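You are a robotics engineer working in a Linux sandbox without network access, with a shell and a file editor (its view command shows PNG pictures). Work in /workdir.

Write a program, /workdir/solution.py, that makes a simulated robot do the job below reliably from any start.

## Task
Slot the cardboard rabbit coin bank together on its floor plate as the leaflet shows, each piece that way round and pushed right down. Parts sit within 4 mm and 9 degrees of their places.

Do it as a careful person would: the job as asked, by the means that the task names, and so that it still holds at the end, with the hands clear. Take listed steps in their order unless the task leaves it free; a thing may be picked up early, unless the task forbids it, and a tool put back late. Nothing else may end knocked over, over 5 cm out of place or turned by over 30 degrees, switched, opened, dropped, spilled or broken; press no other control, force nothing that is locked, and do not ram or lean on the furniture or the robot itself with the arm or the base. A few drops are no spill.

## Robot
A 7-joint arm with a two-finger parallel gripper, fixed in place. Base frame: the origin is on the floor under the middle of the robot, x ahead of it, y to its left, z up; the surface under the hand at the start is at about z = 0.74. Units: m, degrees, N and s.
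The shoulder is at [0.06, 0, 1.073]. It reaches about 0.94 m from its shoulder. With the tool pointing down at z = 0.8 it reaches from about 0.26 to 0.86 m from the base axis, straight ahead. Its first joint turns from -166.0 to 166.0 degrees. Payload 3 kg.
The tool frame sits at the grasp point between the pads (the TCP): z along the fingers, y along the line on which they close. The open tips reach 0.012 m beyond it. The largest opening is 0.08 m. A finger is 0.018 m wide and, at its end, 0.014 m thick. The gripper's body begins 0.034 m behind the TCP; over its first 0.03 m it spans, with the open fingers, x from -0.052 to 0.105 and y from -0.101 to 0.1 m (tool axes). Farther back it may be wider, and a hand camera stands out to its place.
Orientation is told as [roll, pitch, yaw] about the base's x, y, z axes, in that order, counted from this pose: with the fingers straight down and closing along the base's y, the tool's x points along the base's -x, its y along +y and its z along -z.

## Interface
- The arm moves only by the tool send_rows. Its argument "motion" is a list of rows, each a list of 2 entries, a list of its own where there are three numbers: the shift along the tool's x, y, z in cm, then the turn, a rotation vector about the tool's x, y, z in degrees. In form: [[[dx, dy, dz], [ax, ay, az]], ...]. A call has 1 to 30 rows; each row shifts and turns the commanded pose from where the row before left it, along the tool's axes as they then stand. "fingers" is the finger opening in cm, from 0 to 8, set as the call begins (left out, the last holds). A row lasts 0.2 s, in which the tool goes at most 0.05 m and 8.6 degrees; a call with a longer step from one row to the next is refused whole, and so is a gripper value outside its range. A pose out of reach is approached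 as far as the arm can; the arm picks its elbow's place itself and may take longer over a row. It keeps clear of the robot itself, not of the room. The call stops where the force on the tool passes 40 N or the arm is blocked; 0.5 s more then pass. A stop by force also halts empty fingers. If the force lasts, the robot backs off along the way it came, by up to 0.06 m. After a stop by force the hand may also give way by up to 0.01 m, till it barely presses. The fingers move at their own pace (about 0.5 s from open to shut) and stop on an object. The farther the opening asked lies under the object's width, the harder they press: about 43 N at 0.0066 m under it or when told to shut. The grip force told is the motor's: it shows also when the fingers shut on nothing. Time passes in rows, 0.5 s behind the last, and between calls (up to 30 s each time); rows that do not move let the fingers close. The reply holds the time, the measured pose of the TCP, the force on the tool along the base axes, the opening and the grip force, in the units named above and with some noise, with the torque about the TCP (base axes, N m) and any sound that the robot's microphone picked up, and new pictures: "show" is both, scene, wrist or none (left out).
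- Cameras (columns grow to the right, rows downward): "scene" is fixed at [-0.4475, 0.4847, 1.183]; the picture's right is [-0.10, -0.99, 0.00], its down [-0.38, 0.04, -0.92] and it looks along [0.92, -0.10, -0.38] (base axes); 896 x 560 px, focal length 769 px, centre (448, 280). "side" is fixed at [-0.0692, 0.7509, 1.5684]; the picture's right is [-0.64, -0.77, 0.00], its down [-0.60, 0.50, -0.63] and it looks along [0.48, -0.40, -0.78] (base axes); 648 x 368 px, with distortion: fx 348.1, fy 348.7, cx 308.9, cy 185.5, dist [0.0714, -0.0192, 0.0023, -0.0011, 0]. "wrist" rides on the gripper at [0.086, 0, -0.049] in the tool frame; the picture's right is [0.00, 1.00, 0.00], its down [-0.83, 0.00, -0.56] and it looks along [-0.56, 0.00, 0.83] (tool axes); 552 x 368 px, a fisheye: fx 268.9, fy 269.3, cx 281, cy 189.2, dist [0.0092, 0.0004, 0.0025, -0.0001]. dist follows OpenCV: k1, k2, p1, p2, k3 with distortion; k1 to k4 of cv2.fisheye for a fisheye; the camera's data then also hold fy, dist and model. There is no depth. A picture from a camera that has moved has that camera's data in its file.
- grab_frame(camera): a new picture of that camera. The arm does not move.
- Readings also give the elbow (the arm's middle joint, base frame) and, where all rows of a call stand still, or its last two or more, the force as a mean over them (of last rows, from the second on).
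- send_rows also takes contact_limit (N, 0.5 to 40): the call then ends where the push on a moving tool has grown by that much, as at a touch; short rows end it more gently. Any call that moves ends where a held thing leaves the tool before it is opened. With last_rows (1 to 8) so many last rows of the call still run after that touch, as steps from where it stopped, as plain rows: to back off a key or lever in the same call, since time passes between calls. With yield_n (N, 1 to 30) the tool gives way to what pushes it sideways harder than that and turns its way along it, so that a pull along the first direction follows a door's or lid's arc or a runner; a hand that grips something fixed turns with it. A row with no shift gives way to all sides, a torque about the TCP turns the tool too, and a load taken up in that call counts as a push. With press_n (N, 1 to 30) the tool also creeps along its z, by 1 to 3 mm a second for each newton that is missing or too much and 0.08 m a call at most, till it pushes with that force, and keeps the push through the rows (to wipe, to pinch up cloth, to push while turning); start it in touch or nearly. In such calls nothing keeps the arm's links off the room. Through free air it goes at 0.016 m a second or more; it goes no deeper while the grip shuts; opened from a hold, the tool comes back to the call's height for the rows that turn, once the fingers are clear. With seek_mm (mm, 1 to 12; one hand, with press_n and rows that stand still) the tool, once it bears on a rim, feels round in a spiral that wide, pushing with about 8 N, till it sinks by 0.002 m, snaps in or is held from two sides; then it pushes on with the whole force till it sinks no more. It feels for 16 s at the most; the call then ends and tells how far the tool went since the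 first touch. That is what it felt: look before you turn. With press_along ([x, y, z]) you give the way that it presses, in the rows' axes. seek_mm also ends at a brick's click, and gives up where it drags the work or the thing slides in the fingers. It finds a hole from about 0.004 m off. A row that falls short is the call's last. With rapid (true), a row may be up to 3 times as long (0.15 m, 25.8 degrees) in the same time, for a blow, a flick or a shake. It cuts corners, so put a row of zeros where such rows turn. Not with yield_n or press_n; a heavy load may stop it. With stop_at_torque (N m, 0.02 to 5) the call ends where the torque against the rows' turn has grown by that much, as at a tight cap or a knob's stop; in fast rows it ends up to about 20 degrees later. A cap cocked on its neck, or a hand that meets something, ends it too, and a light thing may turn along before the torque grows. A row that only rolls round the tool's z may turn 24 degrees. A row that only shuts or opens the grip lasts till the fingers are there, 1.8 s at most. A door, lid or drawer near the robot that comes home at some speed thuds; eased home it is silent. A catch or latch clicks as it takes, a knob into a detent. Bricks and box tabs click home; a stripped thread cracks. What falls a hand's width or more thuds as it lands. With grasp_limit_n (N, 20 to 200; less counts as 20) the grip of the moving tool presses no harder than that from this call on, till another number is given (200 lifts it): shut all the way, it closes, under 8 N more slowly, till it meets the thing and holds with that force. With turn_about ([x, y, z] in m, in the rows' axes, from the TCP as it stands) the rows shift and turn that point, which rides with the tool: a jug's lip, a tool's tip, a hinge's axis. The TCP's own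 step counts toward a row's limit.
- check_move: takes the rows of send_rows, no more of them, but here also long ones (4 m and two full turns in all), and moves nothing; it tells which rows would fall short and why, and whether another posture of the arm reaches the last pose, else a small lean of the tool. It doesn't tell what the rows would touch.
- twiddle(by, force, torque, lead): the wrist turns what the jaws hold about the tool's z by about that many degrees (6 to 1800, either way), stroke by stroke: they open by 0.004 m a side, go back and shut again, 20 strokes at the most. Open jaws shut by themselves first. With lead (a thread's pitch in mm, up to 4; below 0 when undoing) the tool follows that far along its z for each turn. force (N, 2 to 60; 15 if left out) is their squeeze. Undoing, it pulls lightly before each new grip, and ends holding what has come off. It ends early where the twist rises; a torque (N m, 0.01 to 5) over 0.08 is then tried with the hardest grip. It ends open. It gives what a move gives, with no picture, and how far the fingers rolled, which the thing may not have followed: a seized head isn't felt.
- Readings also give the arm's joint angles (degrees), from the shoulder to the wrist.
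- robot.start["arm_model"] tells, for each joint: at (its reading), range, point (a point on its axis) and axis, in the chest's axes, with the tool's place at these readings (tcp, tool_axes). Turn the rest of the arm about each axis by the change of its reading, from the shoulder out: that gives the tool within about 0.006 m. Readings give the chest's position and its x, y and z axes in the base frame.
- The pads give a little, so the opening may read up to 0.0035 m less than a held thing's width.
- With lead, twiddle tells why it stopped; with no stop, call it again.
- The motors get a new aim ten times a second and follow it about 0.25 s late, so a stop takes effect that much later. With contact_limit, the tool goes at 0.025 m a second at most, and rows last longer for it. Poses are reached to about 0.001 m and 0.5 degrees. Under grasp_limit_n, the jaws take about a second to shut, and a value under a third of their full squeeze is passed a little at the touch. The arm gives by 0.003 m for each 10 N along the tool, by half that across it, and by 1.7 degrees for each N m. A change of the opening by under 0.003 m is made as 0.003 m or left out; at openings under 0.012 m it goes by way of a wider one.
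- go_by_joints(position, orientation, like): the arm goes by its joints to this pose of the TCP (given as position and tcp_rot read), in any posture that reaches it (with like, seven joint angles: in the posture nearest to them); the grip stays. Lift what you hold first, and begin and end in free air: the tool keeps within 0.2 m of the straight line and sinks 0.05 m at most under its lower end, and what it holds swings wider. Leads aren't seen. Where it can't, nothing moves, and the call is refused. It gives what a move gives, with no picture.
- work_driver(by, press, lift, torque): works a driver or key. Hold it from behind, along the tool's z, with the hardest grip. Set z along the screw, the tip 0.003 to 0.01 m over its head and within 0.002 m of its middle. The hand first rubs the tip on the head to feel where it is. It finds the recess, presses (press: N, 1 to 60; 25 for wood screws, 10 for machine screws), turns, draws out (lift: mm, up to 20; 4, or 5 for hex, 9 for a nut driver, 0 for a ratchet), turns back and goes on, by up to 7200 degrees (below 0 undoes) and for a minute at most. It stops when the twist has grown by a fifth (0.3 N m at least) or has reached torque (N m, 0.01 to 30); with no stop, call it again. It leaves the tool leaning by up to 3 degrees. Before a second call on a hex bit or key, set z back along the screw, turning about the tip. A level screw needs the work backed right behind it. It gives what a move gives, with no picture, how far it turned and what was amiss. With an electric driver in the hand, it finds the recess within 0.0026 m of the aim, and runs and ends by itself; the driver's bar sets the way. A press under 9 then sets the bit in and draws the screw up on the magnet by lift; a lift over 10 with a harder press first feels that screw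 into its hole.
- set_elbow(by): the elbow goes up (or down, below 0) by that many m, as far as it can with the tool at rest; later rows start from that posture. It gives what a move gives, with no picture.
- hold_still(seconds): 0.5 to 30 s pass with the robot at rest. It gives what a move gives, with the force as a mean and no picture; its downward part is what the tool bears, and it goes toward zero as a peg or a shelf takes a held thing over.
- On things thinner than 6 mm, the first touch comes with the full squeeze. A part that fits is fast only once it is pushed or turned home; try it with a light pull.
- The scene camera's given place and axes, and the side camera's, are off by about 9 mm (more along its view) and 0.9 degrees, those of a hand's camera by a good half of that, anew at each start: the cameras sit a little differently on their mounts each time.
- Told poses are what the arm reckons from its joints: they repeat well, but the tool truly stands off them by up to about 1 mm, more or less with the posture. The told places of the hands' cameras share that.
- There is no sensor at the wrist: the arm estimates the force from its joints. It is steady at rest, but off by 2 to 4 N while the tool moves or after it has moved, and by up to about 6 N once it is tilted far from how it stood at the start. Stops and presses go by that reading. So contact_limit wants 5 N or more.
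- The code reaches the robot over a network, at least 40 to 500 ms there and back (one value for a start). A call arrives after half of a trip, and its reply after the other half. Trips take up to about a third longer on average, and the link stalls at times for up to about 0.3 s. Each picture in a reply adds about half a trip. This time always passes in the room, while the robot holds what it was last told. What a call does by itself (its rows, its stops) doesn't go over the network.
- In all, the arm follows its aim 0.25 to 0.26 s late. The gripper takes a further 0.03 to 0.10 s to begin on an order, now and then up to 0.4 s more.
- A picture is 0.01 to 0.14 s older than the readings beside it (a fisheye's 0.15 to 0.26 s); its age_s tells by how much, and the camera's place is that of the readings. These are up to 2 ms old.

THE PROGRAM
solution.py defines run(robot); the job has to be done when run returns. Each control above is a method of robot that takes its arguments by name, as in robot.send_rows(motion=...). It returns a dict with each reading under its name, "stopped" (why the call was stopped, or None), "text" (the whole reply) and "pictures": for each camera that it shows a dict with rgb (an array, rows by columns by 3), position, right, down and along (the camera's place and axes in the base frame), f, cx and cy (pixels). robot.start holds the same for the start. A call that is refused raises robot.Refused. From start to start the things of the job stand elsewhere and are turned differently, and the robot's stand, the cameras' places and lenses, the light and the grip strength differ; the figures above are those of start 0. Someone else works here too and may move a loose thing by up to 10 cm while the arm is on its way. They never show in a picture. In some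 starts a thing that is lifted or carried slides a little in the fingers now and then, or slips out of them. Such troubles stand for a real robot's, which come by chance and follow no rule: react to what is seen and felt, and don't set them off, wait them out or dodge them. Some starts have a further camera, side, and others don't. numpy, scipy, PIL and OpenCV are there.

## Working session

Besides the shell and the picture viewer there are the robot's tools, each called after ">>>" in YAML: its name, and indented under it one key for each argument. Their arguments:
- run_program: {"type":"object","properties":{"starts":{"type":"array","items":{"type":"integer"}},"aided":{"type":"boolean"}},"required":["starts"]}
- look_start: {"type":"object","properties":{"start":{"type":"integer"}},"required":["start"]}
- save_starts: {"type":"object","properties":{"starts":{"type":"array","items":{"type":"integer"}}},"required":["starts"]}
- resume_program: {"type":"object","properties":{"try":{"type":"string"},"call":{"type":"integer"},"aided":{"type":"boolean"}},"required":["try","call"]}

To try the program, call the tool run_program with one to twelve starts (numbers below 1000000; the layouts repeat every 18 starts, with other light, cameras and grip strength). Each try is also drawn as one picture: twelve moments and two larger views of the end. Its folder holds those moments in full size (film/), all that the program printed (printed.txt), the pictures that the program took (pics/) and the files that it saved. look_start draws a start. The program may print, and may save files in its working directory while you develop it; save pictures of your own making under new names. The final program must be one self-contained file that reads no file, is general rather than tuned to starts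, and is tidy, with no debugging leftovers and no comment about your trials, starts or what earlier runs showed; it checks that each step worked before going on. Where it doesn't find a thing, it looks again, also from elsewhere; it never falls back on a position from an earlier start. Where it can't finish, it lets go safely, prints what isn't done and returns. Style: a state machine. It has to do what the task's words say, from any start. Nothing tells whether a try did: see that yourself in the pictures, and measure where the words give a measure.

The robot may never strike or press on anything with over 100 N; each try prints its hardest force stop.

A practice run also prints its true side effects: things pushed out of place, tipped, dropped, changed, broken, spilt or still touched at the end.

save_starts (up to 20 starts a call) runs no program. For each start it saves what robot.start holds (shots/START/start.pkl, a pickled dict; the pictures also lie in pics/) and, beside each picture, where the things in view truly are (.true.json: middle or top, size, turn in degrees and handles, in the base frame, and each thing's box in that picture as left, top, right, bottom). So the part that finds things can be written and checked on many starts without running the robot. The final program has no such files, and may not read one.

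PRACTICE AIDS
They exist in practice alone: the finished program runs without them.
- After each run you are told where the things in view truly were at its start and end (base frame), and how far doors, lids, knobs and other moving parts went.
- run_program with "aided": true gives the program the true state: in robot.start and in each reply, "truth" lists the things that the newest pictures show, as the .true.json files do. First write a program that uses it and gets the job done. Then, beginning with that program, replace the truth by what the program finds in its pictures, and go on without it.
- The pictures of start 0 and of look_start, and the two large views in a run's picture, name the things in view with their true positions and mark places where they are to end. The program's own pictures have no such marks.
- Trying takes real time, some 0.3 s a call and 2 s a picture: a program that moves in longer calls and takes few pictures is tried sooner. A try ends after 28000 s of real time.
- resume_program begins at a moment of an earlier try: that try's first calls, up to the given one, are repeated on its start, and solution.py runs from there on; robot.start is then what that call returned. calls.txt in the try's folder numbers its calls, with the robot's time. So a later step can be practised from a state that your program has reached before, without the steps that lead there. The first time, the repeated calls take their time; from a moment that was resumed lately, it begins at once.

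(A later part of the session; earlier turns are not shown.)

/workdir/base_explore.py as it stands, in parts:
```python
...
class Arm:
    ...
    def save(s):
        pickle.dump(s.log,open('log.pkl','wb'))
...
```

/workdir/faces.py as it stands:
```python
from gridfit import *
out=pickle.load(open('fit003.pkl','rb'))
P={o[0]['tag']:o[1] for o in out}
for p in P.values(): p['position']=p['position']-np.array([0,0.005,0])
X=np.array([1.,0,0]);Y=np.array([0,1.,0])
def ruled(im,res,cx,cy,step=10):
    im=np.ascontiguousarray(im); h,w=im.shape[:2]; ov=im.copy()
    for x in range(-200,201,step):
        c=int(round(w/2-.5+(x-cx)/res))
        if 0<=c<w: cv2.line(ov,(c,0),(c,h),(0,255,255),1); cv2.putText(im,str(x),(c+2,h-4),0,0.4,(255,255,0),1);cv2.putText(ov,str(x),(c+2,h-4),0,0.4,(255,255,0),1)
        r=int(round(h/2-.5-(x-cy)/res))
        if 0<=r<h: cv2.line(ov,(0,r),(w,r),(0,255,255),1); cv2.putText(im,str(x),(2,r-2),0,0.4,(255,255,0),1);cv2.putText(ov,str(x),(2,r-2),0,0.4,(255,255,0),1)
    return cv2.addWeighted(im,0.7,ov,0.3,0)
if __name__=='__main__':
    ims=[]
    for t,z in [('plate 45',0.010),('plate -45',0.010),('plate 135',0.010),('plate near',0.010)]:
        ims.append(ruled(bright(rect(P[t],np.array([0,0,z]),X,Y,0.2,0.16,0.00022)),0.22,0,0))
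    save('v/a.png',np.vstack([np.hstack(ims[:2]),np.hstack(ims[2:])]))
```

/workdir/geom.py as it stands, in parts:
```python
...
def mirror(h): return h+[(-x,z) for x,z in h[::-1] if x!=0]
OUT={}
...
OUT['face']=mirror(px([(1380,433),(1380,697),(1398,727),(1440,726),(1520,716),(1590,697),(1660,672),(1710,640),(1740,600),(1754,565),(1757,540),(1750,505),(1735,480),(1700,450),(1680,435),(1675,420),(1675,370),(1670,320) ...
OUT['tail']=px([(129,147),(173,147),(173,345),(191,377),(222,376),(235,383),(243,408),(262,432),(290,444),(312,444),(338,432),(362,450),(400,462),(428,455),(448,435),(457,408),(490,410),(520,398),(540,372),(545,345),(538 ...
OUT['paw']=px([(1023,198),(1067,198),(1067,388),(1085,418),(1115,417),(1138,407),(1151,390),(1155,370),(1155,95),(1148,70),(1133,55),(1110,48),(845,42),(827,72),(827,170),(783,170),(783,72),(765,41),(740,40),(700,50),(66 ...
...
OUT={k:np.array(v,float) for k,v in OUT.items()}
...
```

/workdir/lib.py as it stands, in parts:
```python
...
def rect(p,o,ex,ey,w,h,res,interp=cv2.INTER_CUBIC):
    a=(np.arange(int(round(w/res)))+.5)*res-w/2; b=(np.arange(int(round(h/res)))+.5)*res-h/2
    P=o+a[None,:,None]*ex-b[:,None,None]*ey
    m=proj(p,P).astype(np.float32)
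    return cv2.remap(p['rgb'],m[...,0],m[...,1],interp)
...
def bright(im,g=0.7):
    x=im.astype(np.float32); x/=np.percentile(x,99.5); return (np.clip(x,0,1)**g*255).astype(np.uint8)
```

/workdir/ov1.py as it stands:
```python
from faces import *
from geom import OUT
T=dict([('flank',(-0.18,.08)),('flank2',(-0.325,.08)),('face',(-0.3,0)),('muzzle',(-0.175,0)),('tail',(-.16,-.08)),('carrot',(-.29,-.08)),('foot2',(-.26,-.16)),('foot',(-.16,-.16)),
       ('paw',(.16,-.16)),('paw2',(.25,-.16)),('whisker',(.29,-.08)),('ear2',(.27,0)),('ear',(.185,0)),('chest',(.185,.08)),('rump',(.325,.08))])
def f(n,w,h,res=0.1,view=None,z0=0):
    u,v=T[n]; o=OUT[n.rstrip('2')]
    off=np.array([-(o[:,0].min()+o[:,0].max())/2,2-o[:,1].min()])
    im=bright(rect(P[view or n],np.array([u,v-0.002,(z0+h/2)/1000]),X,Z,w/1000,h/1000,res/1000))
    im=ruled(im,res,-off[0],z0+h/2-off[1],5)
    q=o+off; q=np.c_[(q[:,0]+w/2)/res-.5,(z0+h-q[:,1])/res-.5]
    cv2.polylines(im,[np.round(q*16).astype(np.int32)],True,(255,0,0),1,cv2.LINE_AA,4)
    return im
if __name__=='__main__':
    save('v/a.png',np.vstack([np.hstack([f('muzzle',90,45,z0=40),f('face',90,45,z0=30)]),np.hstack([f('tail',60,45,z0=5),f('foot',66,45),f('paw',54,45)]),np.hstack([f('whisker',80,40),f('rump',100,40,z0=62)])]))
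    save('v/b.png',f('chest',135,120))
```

View /workdir/v/a.png

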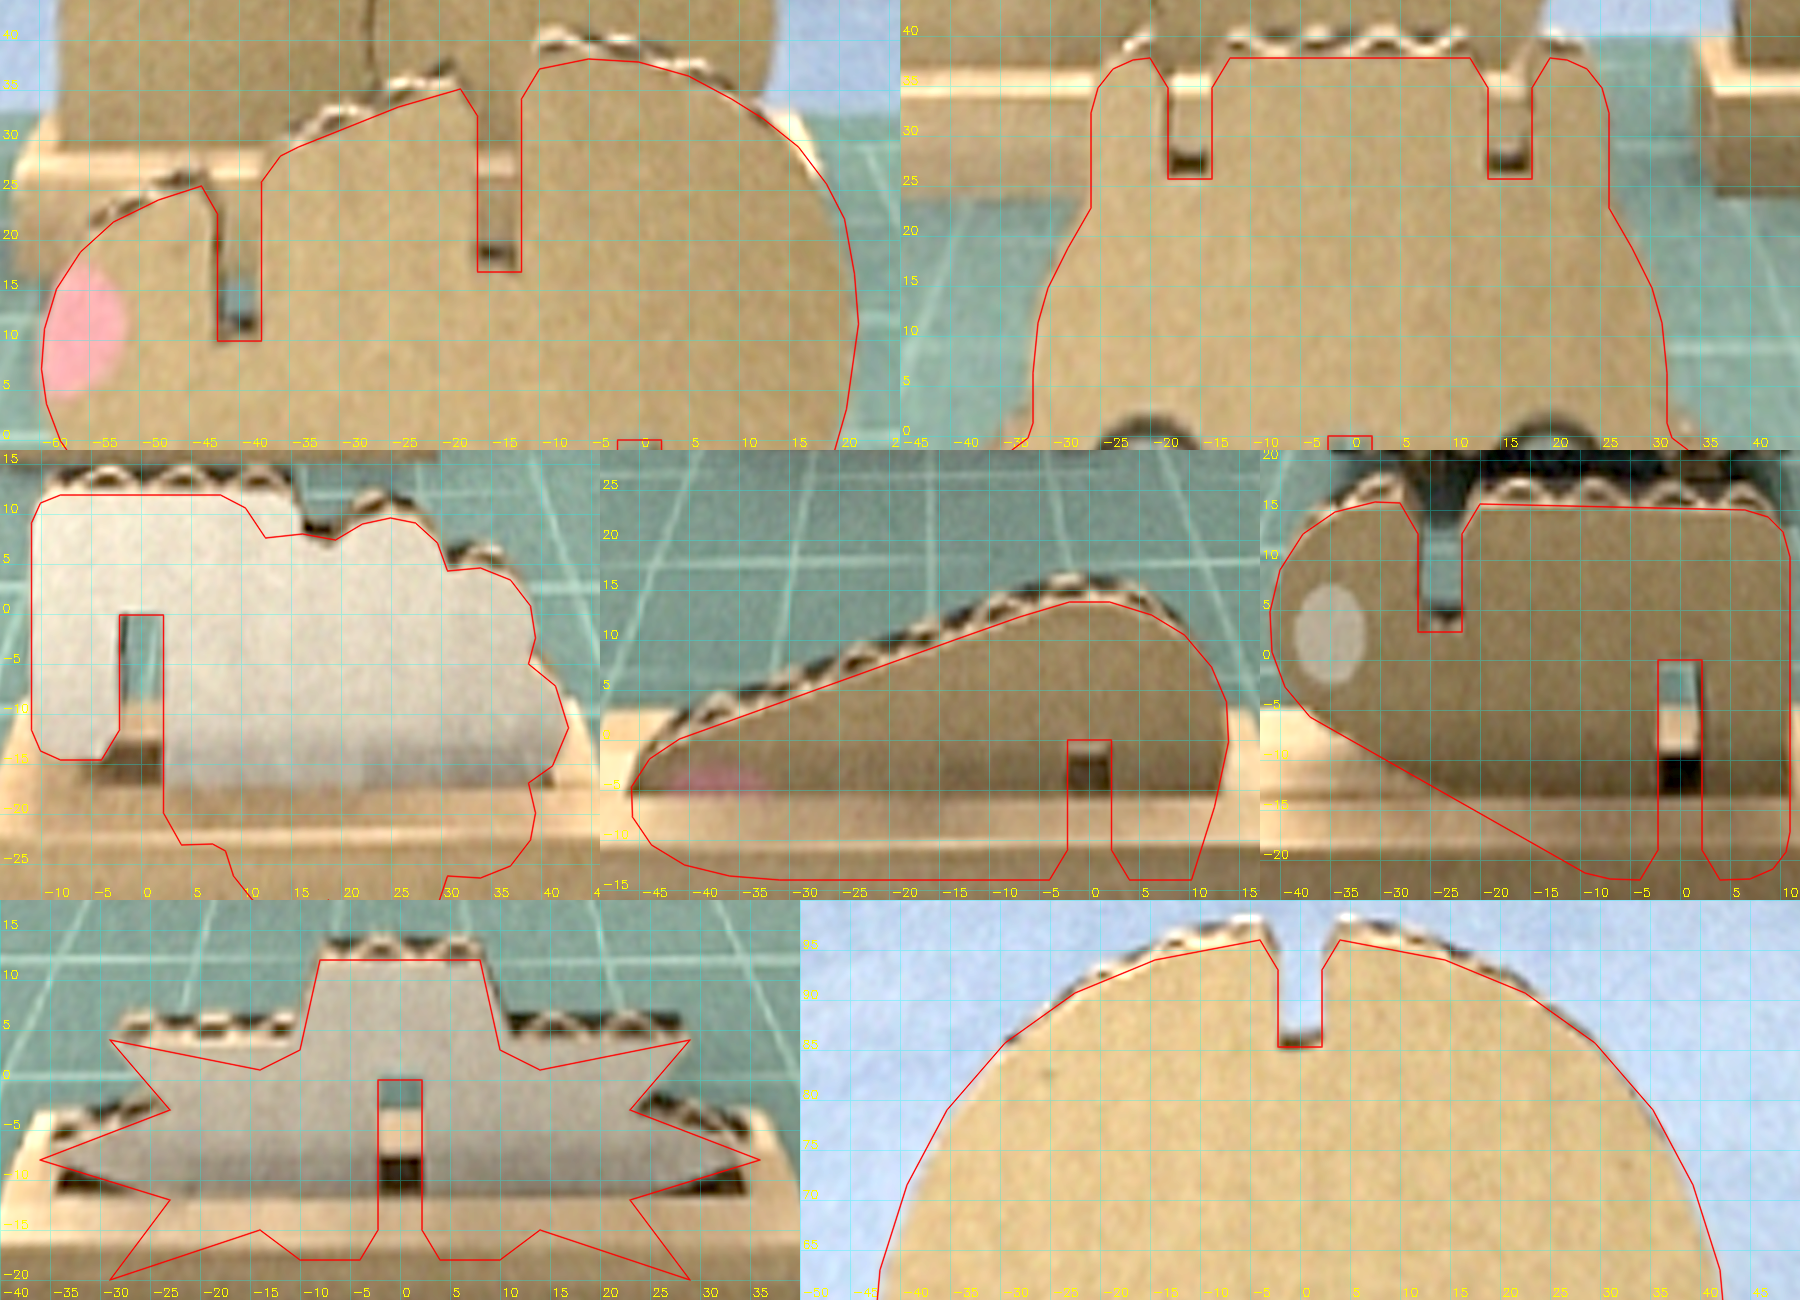

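View /workdir/v/b.png

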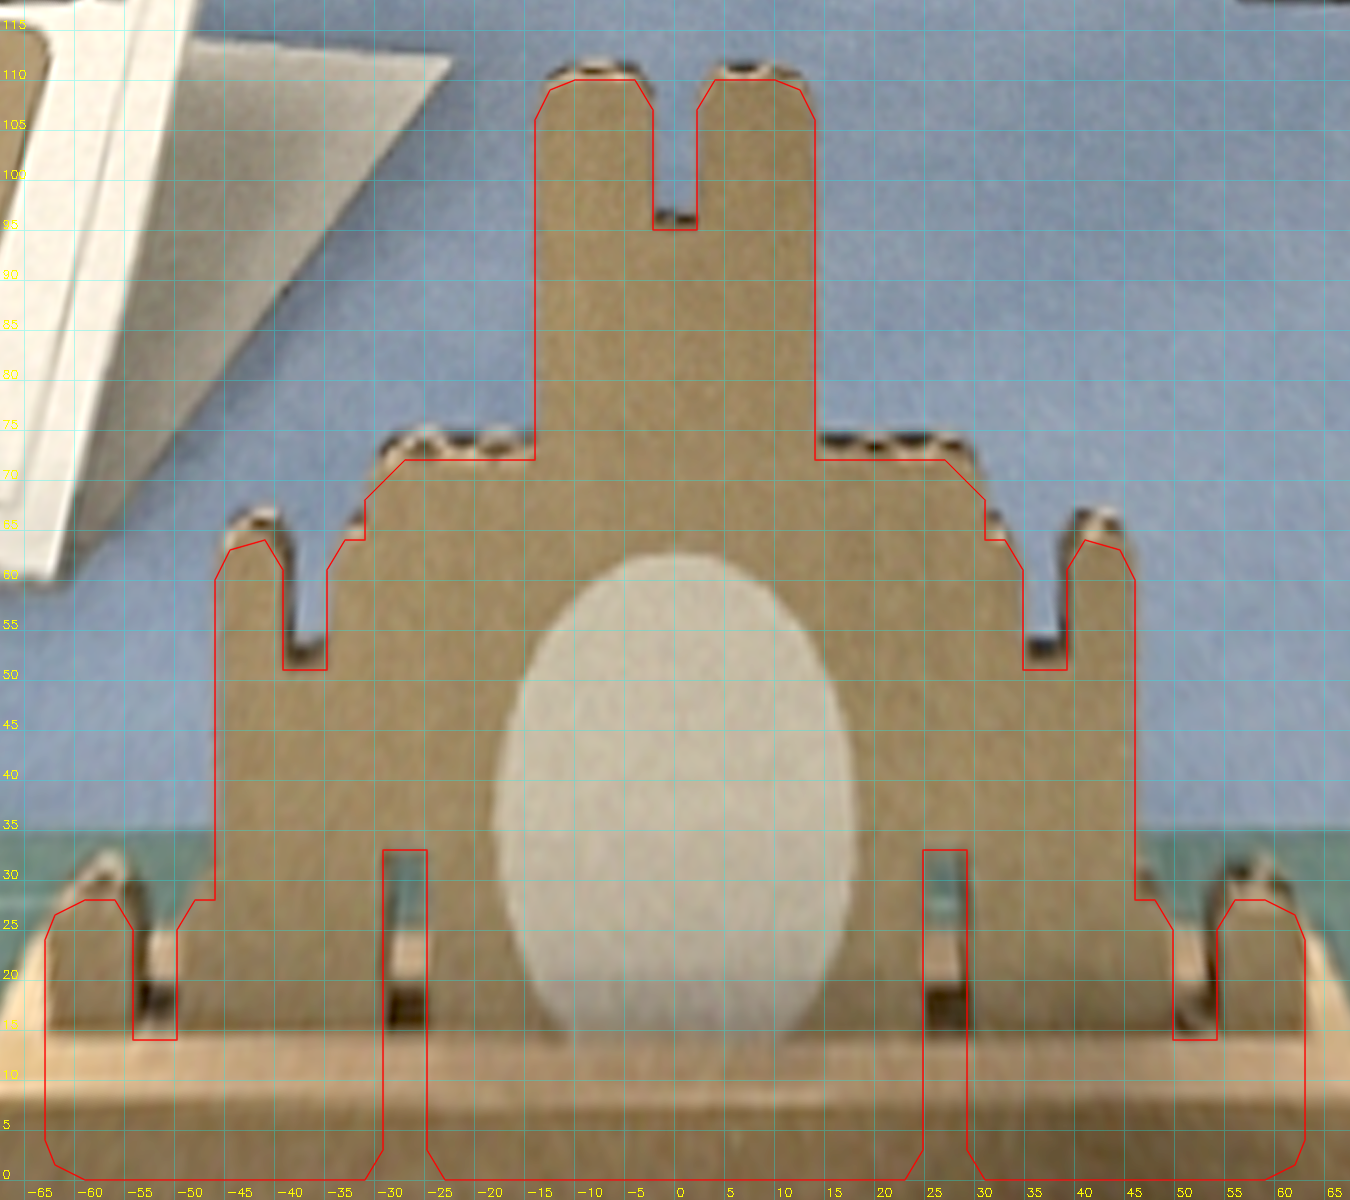

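```bash
cd /workdir && python show3.py
```

```text
(no output)
```

View /workdir/v/a.png

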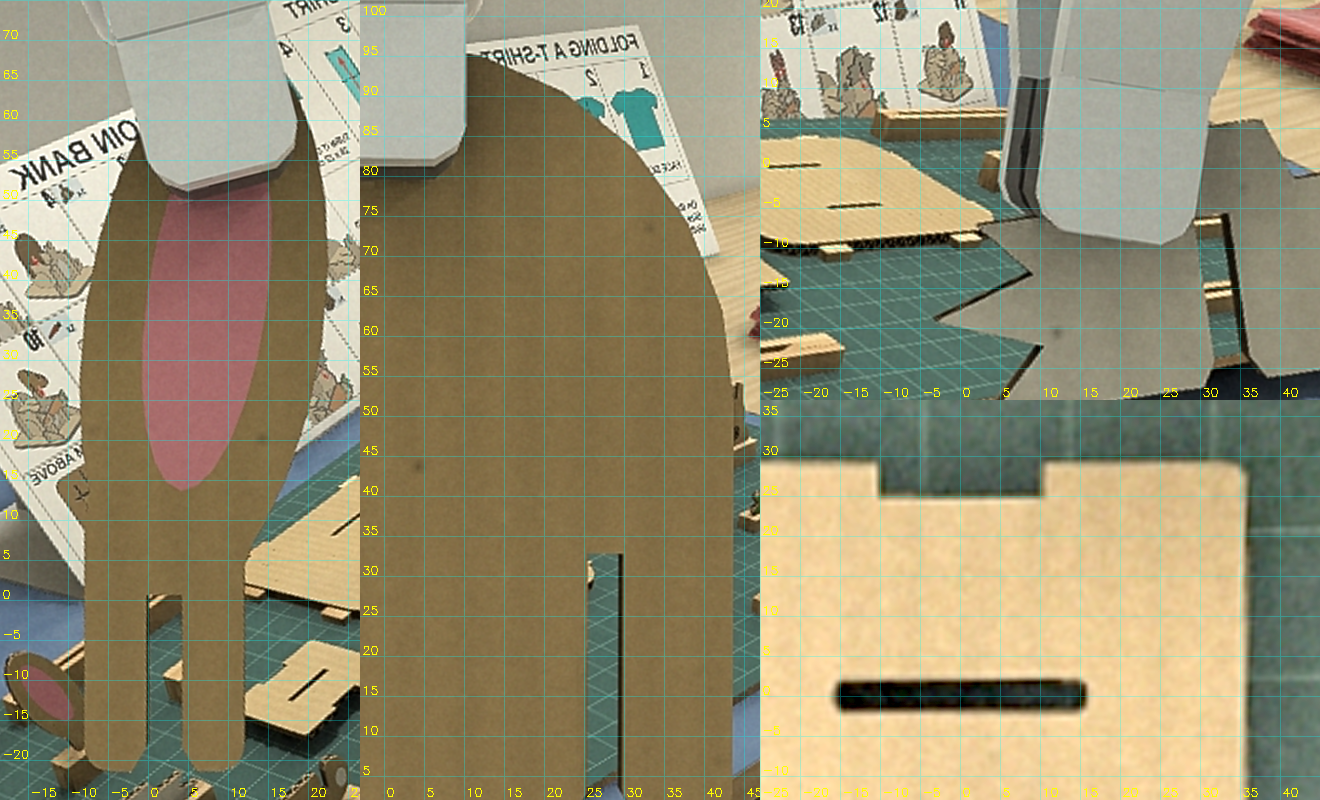

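View /workdir/v/b.png

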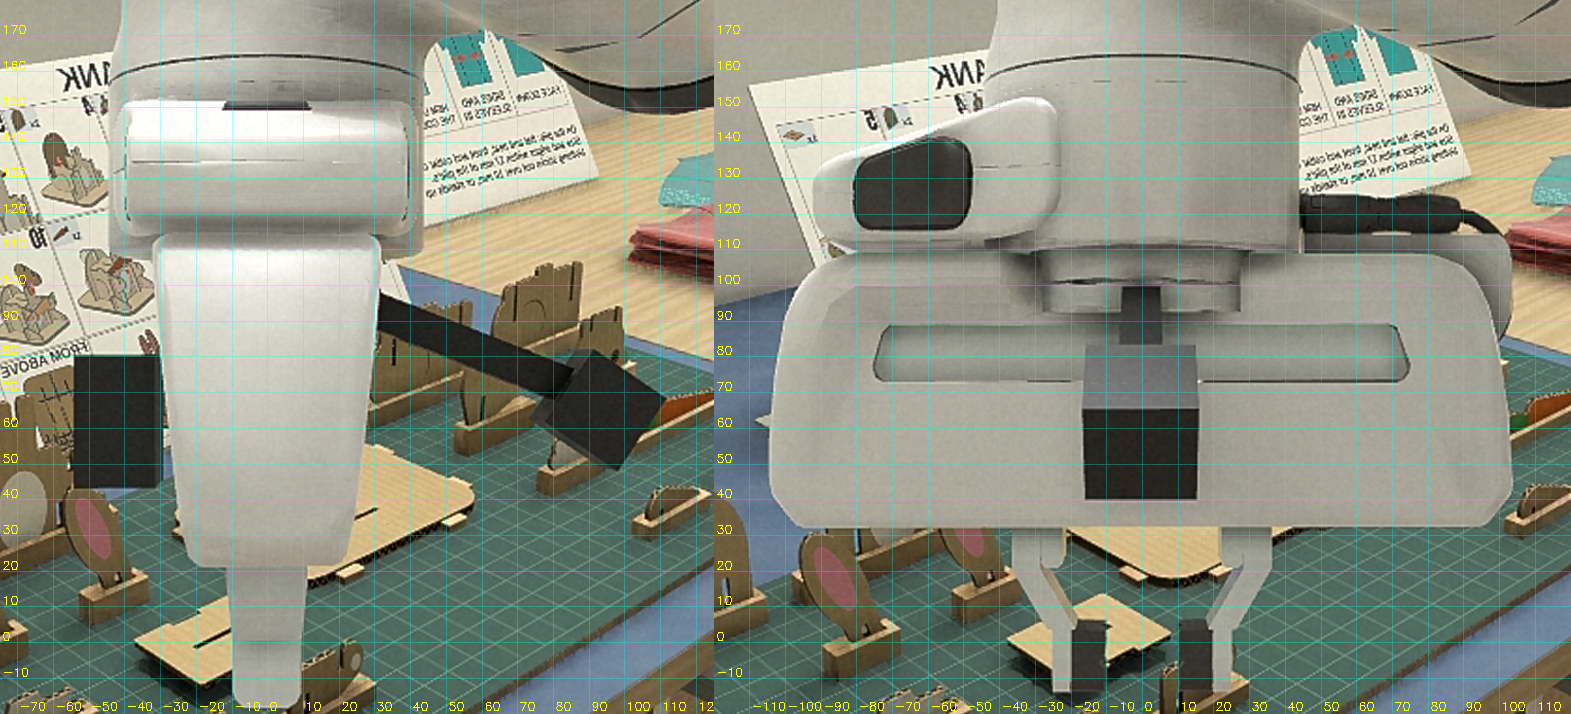

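```bash
cd /workdir && python - <<'EOF'
import re
s=open('geom.py').read()
s=s.replace("(345,72),(312,66),(275,70),(255,40),(230,27),","(345,72),(303,72),(297,55),(287,35),(268,27),")
s=re.sub(r"OUT\['whisker'\]=.*","OUT['whisker']=mirror([(0,0),(2.2,0),(2.2,-15),(4,-18),(12,-18),(29,-20),(23,-12),(36,-8),(23,-3),(29,4),(10,3),(8,12),(0,12)])",s)
s=re.sub(r"OUT\['ear'\]=.*","OUT['ear']=[(round((x-165)/8,1),round((595-y)/8,1)) for x,y in [(147.4,595),(182.6,595),(182.6,747),(197,771),(222,771),(237,766),(245,750),(245,560),(275,505),(303,430),(320,350),(327,270),(324,200),(315,145),(303,105),(284,70),(262,50),(238,43),(212,50),(185,70),(158,105),(135,150),(110,210),(90,285),(81,360),(80,420),(85,510),(85,748),(92,765),(108,771),(133,771),(147.4,747)]]",s)
open('geom.py','w').write(s)
EOF
cat > ov2.py <<'EOF'
from ov1 import *
def ear(n,view,ang=15):
    u,v=T[n]; o=OUT['ear']; a=np.radians(ang); R=np.array([[np.cos(a),np.sin(a)],[-np.sin(a),np.cos(a)]])
    q=o@R.T; c=R@((o.min(0)+o.max(0))/2); q=q+np.array([-c[0],2-q[:,1].min()]); print('centre z',c[1]+2-(o@R.T)[:,1].min(), q.min(0),q.max(0))
    w,h,res=70,100,0.125
    im=ruled(bright(rect(P[view],np.array([u,v-0.002,h/2000]),X,Z,w/1000,h/1000,res/1000)),res,0,h/2,5)
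    q=np.c_[(q[:,0]+w/2)/res-.5,(h-q[:,1])/res-.5]
    cv2.polylines(im,[np.round(q*16).astype(np.int32)],True,(255,0,0),1,cv2.LINE_AA,4); return im
L={l['tag']:l for l in pickle.load(open('runs/004_start3/log.pkl','rb'))}
w=cv2.resize(L['whisker']['rgb'][180:480,330:700],None,fx=2.667,fy=2.667,interpolation=cv2.INTER_CUBIC)[:800]
save('v/a.png',np.hstack([ear('ear','ear'),ear('ear2','ear2'),w]))
EOF
python ov2.py; python - <<'EOF'
import pickle,numpy as np
for s in (0,4,5,11,15):
    d=pickle.load(open(f'/workdir/shots/{s}/start.pkl','rb'))
    print(s,d['chest position'],d['position'],d['joint angles'])
print(d['arm_model'])
print(d['text'])
EOF
```

```text
centre z 46.544908899888405 [-25.3214   2.    ] [21.9863 89.3816]
centre z 46.544908899888405 [-25.3214   2.    ] [21.9863 89.3816]
0 [-0.0001, 0.0001, 1.073] [0.3525, 0.3336, 1.0638] [48.6, -17.4, 0.1, 138.6, 0.1, 58.8, 48.7]
4 [0.0001, -0.0, 1.0731] [0.4267, 0.2307, 1.0052] [31.8, -14.6, 0.4, 145.2, 0.1, 49.4, 32.1]
5 [0.0002, -0.0001, 1.073] [0.4383, 0.2082, 1.0695] [27.5, -19.8, 1.3, 140.0, 0.5, 59.9, 28.4]
11 [0.0, -0.0, 1.0729] [0.4166, 0.2485, 1.0189] [34.6, -15.6, 0.2, 144.0, 0.1, 51.6, 34.8]
15 [-0.0, 0.0001, 1.0731] [0.3948, 0.2264, 1.0884] [33.8, -25.9, 0.3, 142.5, 0.1, 63.4, 34.0]
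{'at': [33.78, -25.94, 0.25, 142.52, 0.12, 63.4, 33.96], 'range': [[-164.0, 164.0], [-99.0, 99.0], [-164.0, 164.0], [6.0, 174.0], [-164.0, 164.0], [-33.0, 179.0], [-209.0, 119.0]], 'point': [[0.06, 0.0, 0.0], [0.06, 0.0, 0.0], [-0.0549, -0.0769, 0.2842], [0.0066, -0.0353, 0.3202], [0.3219, 0.1773, 0.2223], [0.3219, 0.1773, 0.2223], [0.395, 0.2264, 0.1153]], 'axis': [[0.0, 0.0, 1.0], [-0.5561, 0.8311, 0.0], [-0.3636, -0.2433, 0.8992], [-0.5593, 0.8289, -0.0019], [0.7419, 0.4995, -0.4473], [-0.5586, 0.8295, 0.0], [0.0004, 0.0002, -1.0]], 'slides': [False, False, False, False, False, False, False], 'tcp': [0.395, 0.2265, 0.0153], 'tool_axes': [[-1.0, 0.0001, -0.0004], [0.0001, 1.0, 0.0002], [0.0004, 0.0002, -1.0]]}
time_s: 0.0
position: [0.3948, 0.2264, 1.0884]
tcp_rot: [0.0, 0.0, 0.0]
wrist_force: [0.0, 0.0, 0.0]
wrist_torque: [0.0, 0.0, 0.0]
gripper_width: 0.08
grasp_force: 0.0
joint angles: [33.8, -25.9, 0.3, 142.5, 0.1, 63.4, 34.0]
elbow: [0.0071, -0.0351, 1.393]
chest position: [-0.0, 0.0001, 1.0731]
chest axes: [[1.0, 0.0, 0.0], [0.0, 1.0, 0.0], [0.0, 0.0, 1.0]]
```

View /workdir/v/a.png

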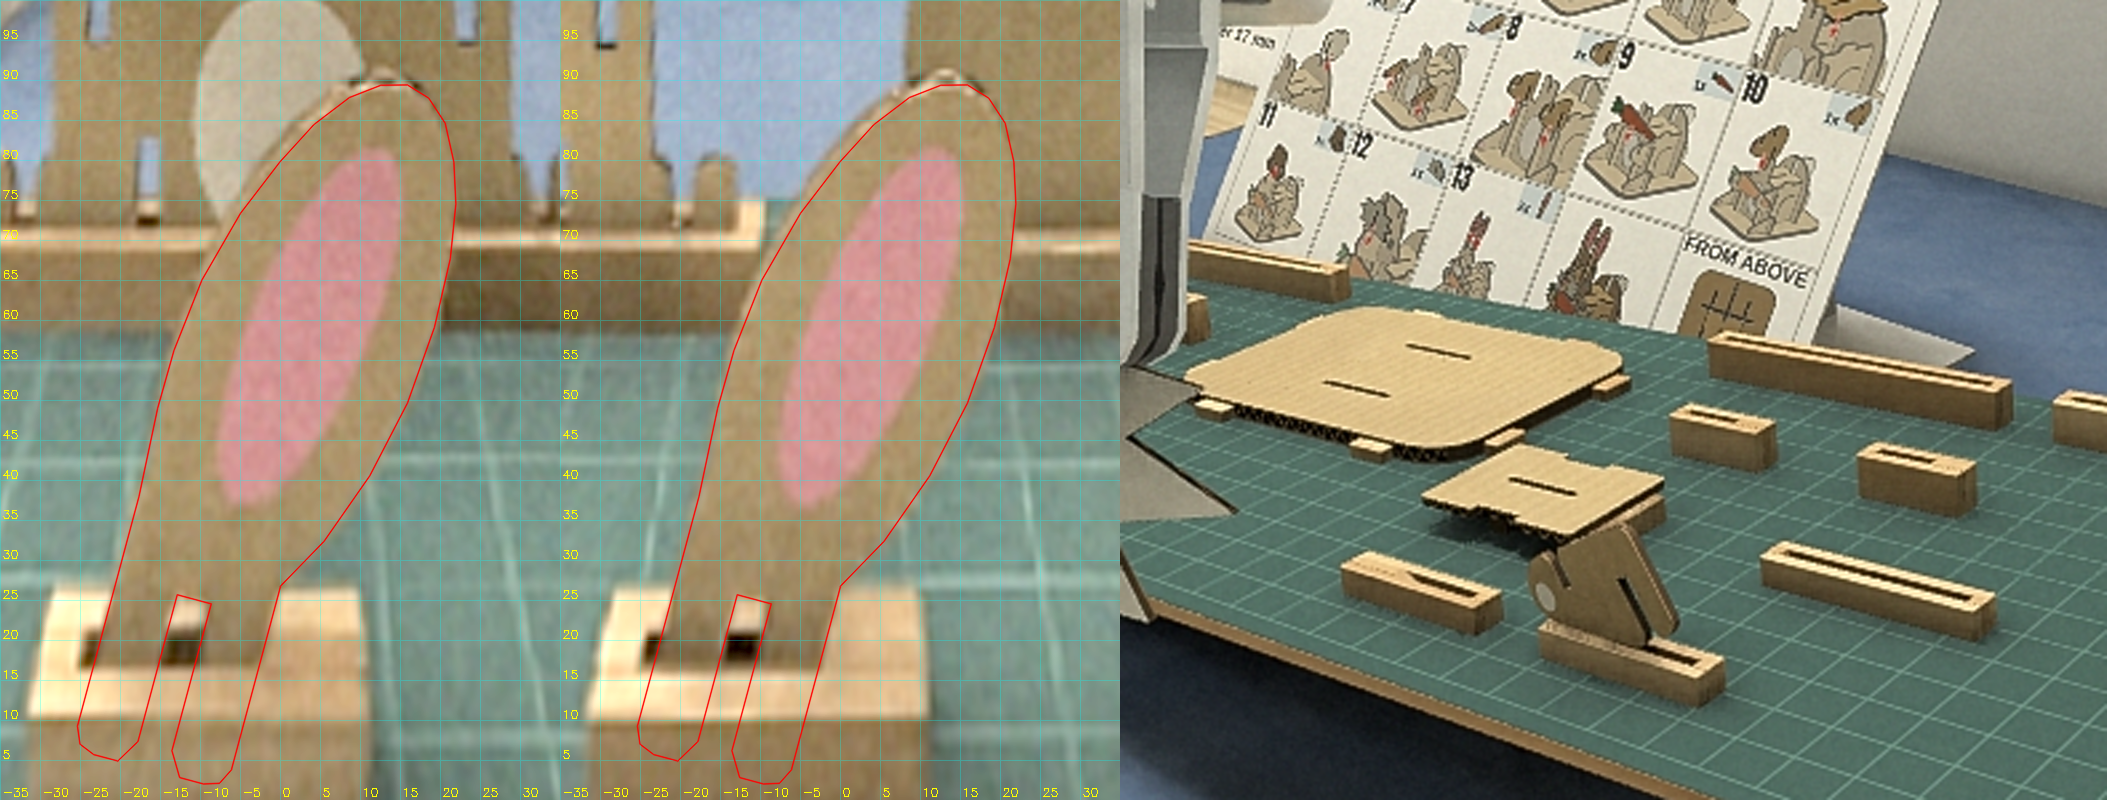

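```bash
cd /workdir && cat > plan0.py <<'EOF'
import numpy as np, cv2, sys
from scipy.spatial.transform import Rotation as Rot
from geom import OUT
np.set_printoptions(precision=1,suppress=True,linewidth=200)
def T(p=(0,0,0),**kw):
    M=np.eye(4); M[:3,3]=p
    for a,d in kw.items(): M[:3,:3]=M[:3,:3]@Rot.from_euler(a,d,degrees=True).as_matrix()
    return M
inv=np.linalg.inv
def ap(M,P): return P@M[:3,:3].T+M[:3,3]
OUT['back']=np.array([(-35.5,-29),(35.5,-29),(35.5,29),(-35.5,29)],float)
def fill(o,step=4):
    pts=[]
    for a,b in zip(o,np.roll(o,-1,0)):
        n=int(np.ceil(np.linalg.norm(b-a)/2.5)); pts+=[a+(b-a)*i/n for i in range(n)]
    c=o.astype(np.float32)
    pts+=[(x,z) for x in np.arange(o[:,0].min(),o[:,0].max(),step) for z in np.arange(o[:,1].min(),o[:,1].max(),step) if cv2.pointPolygonTest(c,(x,z),False)>0]
    pts=np.array(pts); return np.concatenate([np.c_[pts[:,0],np.full(len(pts),y),pts[:,1]] for y in (-2,2)])
CL={k:fill(o,7) for k,o in OUT.items()}
STEPS=[('flank',0,27,0,0),('flank',0,-27,0,0),('chest',-38,0,0,90),('rump',38,0,0,90),('back',0,0,68,0),('tail',38,0,85.3,0),('foot',-38,52,14,0),('foot',-38,-52,14,0),
('paw',-38,37,51,0),('paw',-38,-37,51,0),('carrot',-62,0,53.7,90),('muzzle',-38,0,95,0),('face',-52,0,111.8,90),('whisker',-78,0,104.9,90),('ear',-52,16,137.5,0),('ear',-52,-16,137.5,0)]
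SRC=[(-180,80,16),(-325,80,16),(185,80,16),(325,80,16),(165,-80,10),(-160,-80,16),(-160,-160,10),(-260,-160,10),(160,-160,10),(250,-160,10),(-290,-80,10),(-175,0,20),(-300,0,16),(290,-80,10),(185,0,16),(270,0,16)]
def seat(i):
    k,x,y,z,yaw=STEPS[i]; return T((x,y,z+8),z=yaw)@(T(x=-90) if k=='back' else np.eye(4))
def rest(i):
    k=STEPS[i][0]; o=OUT[k]; u,v,h=SRC[i]
    if k=='back': return T((u,v,12),x=-90)
    if k=='ear': return T((u-11.5,v,25),y=15)
    return T((u-(o[:,0].min()+o[:,0].max())/2,v,2-o[:,1].min()))
def holder(i):
    k=STEPS[i][0]; u,v,h=SRC[i]; o=OUT[k]; w=np.ptp(o[:,0])/2+7
    if k=='back': return np.zeros((0,3))
    if k=='ear': u-=10; w=21
    return np.array([(x,v+y,h) for x in np.arange(u-w,u+w+1,3) for y in (-7.5,-3,3,7.5)])
# tapered boxes: up0,up1,xlo0,xhi0,xlo1,xhi1,ylo0,yhi0,ylo1,yhi1
FING=[(-12,-9,-6,6,-8.8,8.8,0,14.5,0,14.5),(-9,7,-8.8,8.8,-9.3,9.3,0,14.5,0,14.5),(7,24,-9.3,9.3,-10.3,10.3,9,14.5,19,27.5),(22,34,-10.5,10.5,-10.5,10.5,12,27.5,12,27.5)]
BODY=[(34,42,-17,17,-20,20,0,94,0,102),(42,108,-20,20,-32,32,0,102,0,102),(108,175,-45,45,-45,45,0,100,0,100),(175,280,-65,65,-65,65,0,100,0,100),(43,80,-54,-25,-54,-25,0,17,0,17),
(47,63,94,98,74,112,0,14,0,14),(63,83,74,112,86,92,0,14,0,14),(66,98,70,84,20,34,0,7,0,7)]
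def dist(P,boxes,off=0):
    up=-P[:,2]; x=P[:,0]; y=np.abs(P[:,1])-off; best=np.inf
    for a,b,x0,x1,x2,x3,y0,y1,y2,y3 in boxes:
        t=np.clip((up-a)/(b-a),0,1)
        du=np.maximum(a-up,up-b); dx=np.maximum(x0+(x2-x0)*t-x,x-x1-(x3-x1)*t); dy=np.maximum(y0+(y2-y0)*t-y,y-y1-(y3-y1)*t)
        d=np.sqrt(np.maximum(du,0)**2+np.maximum(dx,0)**2+np.maximum(dy,0)**2)+np.minimum(np.maximum(np.maximum(du,dx),dy),0)
        best=min(best,d.min()) if len(d) else best
    return best
def corners(boxes,off=0):
    return np.array([(x,s*(y+off),-u) for a,b,x0,x1,x2,x3,y0,y1,y2,y3 in boxes for u,xs,y in((a,(x0,x1),y1),(b,(x2,x3),y3)) for x in xs for s in(-1,1)],float)
CORN=np.vstack([corners(BODY),corners(FING,4)])
def curtain(P):
    key=np.round(P[:,:2]/1.5).astype(int); top={}
    for k,p in zip(map(tuple,key),P):
        if k not in top or p[2]>top[k][2]: top[k]=p
    return np.array([(p[0],p[1],z) for p in top.values() for z in np.arange(p[2],0,-5)])
plate=np.array([(x,y,8) for x in np.arange(-88,89,8) for y in np.arange(-65,66,10)],float)
def world(i):
    P=[plate]+[holder(j) for j in range(16)]+[ap(seat(j) if j<i else rest(j),CL[STEPS[j][0]]) for j in range(16) if j!=i]
    return curtain(np.vstack(P))
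def clear(H,W,own,half):
    near=W[np.linalg.norm(W-H[:3,3],axis=1)<170]
    P=ap(inv(H),near)
    f=P[np.linalg.norm(P,axis=1)<70]
    return min(dist(P,BODY),dist(own,BODY)),min(dist(f,FING,half),99),ap(H,CORN)[:,2].min()
def grasp(x,z,lean,side):
    return T((x,0,z),y=lean)@T(z=0 if side>0 else 180)@T(x=180)
PAD=np.array([(x,0,z) for x in np.arange(-8,8.1,1) for z in np.arange(-5.5,11.6,1) if abs(x)+z<17.5])
def overlap(k,G):
    o=OUT[k]; m=np.zeros((600,600),np.uint8); cv2.fillPoly(m,[np.round((o+150)*2).astype(np.int32)],1)
    q=ap(G,PAD)[:,[0,2]]; ins=m[np.round((q[:,1]+150)*2).astype(int),np.round((q[:,0]+150)*2).astype(int)]>0
    return ins.sum(),(q[ins].mean(0) if ins.any() else np.zeros(2))
if __name__=='__main__':
  for i in map(int,sys.argv[1:]):
    k=STEPS[i][0]; o=OUT[k]; W=world(i); out=[]
    for lean in (0,-10,10,-20,20,-30,30,-45,45,-60,60):
      for x in np.arange(round(o[:,0].min()/4)*4,o[:,0].max()+8,4):
        for z in np.arange(round(o[:,1].max())+6,o[:,1].max()-32,-3):
          a,c=overlap(k,grasp(x,z,lean,1))
          if a<100 or a>270: continue
          for side in (1,-1):
            G=grasp(x,z,lean,side); own=ap(inv(G),CL[k])
            c1=clear(rest(i)@G,W,own,2+5)
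            if min(c1)<2: continue
            c2=clear(seat(i)@G,W,own,2+2.5)
            if min(c2)<1: continue
            out.append((min(c1+c2),x,z,lean,side,a,c[0],c1,c2))
    print('==',i,k,len(out))
    for mn in (1,3,5,8):
      for amin in (100,150,200):
        sel=[r for r in out if r[0]>=mn and r[5]>=amin]
        if sel:
            r=min(sel,key=lambda r:abs(r[6])+abs(r[3])*0.2-r[0]*0.01); print(mn,amin,'x,z,lean,side,area,cx',np.array(r[1:7]),np.array(r[7]),np.array(r[8]))
EOF
(time python plan0.py 5 6 8 ) > /tmp/p1.txt 2>&1 & (time python plan0.py 13 10 9 7) > /tmp/p2.txt 2>&1; wait; cat /tmp/p1.txt /tmp/p2.txt
```

```text
== 5 tail 56
1 100 x,z,lean,side,area,cx [ 12.   15.    0.    1.  115.   10.8] [ 3.4 20.5 36.5] [37.   1.1 96.3]
1 150 x,z,lean,side,area,cx [ 24.    9.   30.    1.  174.   21.9] [ 3.3 13.1 29.1] [13.1  9.9 88.9]
1 200 x,z,lean,side,area,cx [ 28.    6.   30.    1.  213.   25.7] [ 2.7 10.1 26.1] [ 8.9 13.9 85.9]
3 100 x,z,lean,side,area,cx [ 16.  15.   0.   1. 104.  15.] [ 3.4 20.5 36.5] [37.   5.1 96.3]
3 150 x,z,lean,side,area,cx [ 24.    9.   30.    1.  174.   21.9] [ 3.3 13.1 29.1] [13.1  9.9 88.9]
5 100 x,z,lean,side,area,cx [ 24.   12.   30.    1.  124.   21.9] [ 5.9 16.1 32.1] [15.9  9.9 91.9]
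5 150 x,z,lean,side,area,cx [ 28.    9.   30.   -1.  164.   25.3] [ 5.3 13.1 29.1] [34.1 13.9 88.9]
== 6 foot 6
1 100 x,z,lean,side,area,cx [-20.   11.  -20.    1.  141.  -17.5] [22.1  3.9 13.7] [ 2.7  1.2 19.7]
3 100 x,z,lean,side,area,cx [-20.   11.  -30.    1.  142.  -16.8] [10.3  3.7 13.6] [ 9.2  3.6 19.6]
== 8 paw 235
1 100 x,z,lean,side,area,cx [-24.  19.   0.   1. 104. -24.] [37.2 21.  31. ] [ 2.8  2.2 66. ]
1 150 x,z,lean,side,area,cx [-24.  13.   0.   1. 194. -24.] [31.2 15.  25. ] [ 1.3  1.1 60. ]
1 200 x,z,lean,side,area,cx [-28.    1.    0.    1.  266.  -27.9] [19.2  3.  13. ] [ 3.1  4.7 48. ]
3 100 x,z,lean,side,area,cx [-28.    1.    0.   -1.  266.  -27.9] [19.2  3.  13. ] [ 3.1  4.7 48. ]
3 150 x,z,lean,side,area,cx [-28.    1.    0.   -1.  266.  -27.9] [19.2  3.  13. ] [ 3.1  4.7 48. ]
3 200 x,z,lean,side,area,cx [-28.    1.    0.   -1.  266.  -27.9] [19.2  3.  13. ] [ 3.1  4.7 48. ]
5 100 x,z,lean,side,area,cx [-28.   13.    0.    1.  190.  -28.9] [31.2 15.  25. ] [ 5.3  5.1 60. ]
5 150 x,z,lean,side,area,cx [-28.   13.    0.    1.  190.  -28.9] [31.2 15.  25. ] [ 5.3  5.1 60. ]
5 200 x,z,lean,side,area,cx [-32.    4.    0.    1.  265.  -32.1] [22.2  6.  16. ] [ 7.6  8.8 51. ]
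8 100 x,z,lean,side,area,cx [-32.   19.    0.    1.  101.  -31.9] [37.2 21.  31. ] [10.2  9.4 66. ]
8 150 x,z,lean,side,area,cx [-32.   10.    0.    1.  240.  -32.3] [28.2 12.  22. ] [ 8.7  9.  57. ]
8 200 x,z,lean,side,area,cx [-32.   10.    0.    1.  240.  -32.3] [28.2 12.  22. ] [ 8.7  9.  57. ]

real	0m19.536s
user	0m18.645s
sys	0m0.790s
== 13 whisker 0
== 10 carrot 12
1 100 x,z,lean,side,area,cx [ 16.   17.   30.    1.  183.   14.6] [ 4.6  6.1 16.1] [ 5.2  1.  65.3]
1 150 x,z,lean,side,area,cx [ 16.   17.   30.    1.  183.   14.6] [ 4.6  6.1 16.1] [ 5.2  1.  65.3]
3 100 x,z,lean,side,area,cx [ 52.   14.    0.    1.  144.   50.4] [ 6.9  4.5 14.5] [ 5.   3.  63.7]
== 9 paw 221
1 100 x,z,lean,side,area,cx [-24.  19.   0.   1. 104. -24.] [37.2 21.  31. ] [ 2.8  2.2 66. ]
1 150 x,z,lean,side,area,cx [-24.  13.   0.   1. 194. -24.] [31.2 15.  25. ] [ 1.3  1.1 60. ]
1 200 x,z,lean,side,area,cx [-28.    1.    0.    1.  266.  -27.9] [19.2  3.  13. ] [ 3.1  4.7 48. ]
3 100 x,z,lean,side,area,cx [-28.    1.    0.   -1.  266.  -27.9] [19.2  3.  13. ] [ 3.1  4.7 48. ]
3 150 x,z,lean,side,area,cx [-28.    1.    0.   -1.  266.  -27.9] [19.2  3.  13. ] [ 3.1  4.7 48. ]
3 200 x,z,lean,side,area,cx [-28.    1.    0.   -1.  266.  -27.9] [19.2  3.  13. ] [ 3.1  4.7 48. ]
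5 100 x,z,lean,side,area,cx [-28.   13.    0.    1.  190.  -28.9] [31.2 15.  25. ] [ 5.3  5.1 60. ]
5 150 x,z,lean,side,area,cx [-28.   13.    0.    1.  190.  -28.9] [31.2 15.  25. ] [ 5.3  5.1 60. ]
5 200 x,z,lean,side,area,cx [-32.    4.    0.    1.  265.  -32.1] [22.2  6.  16. ] [ 7.6  8.8 51. ]
8 100 x,z,lean,side,area,cx [-32.   19.    0.    1.  101.  -31.9] [37.2 21.  31. ] [10.2  9.4 66. ]
8 150 x,z,lean,side,area,cx [-32.   10.    0.    1.  240.  -32.3] [28.2 12.  22. ] [ 8.7  9.  57. ]
8 200 x,z,lean,side,area,cx [-32.   10.    0.    1.  240.  -32.3] [28.2 12.  22. ] [ 8.7  9.  57. ]
== 7 foot 10
1 100 x,z,lean,side,area,cx [-16.   14.  -45.    1.  111.  -11.8] [16.3  7.3 17.3] [ 1.8  1.3 23.3]
3 100 x,z,lean,side,area,cx [-20.   11.  -30.    1.  142.  -16.8] [22.1  3.7 13.6] [ 9.2  3.6 19.6]

real	0m29.502s
user	0m28.183s
sys	0m1.040s
```

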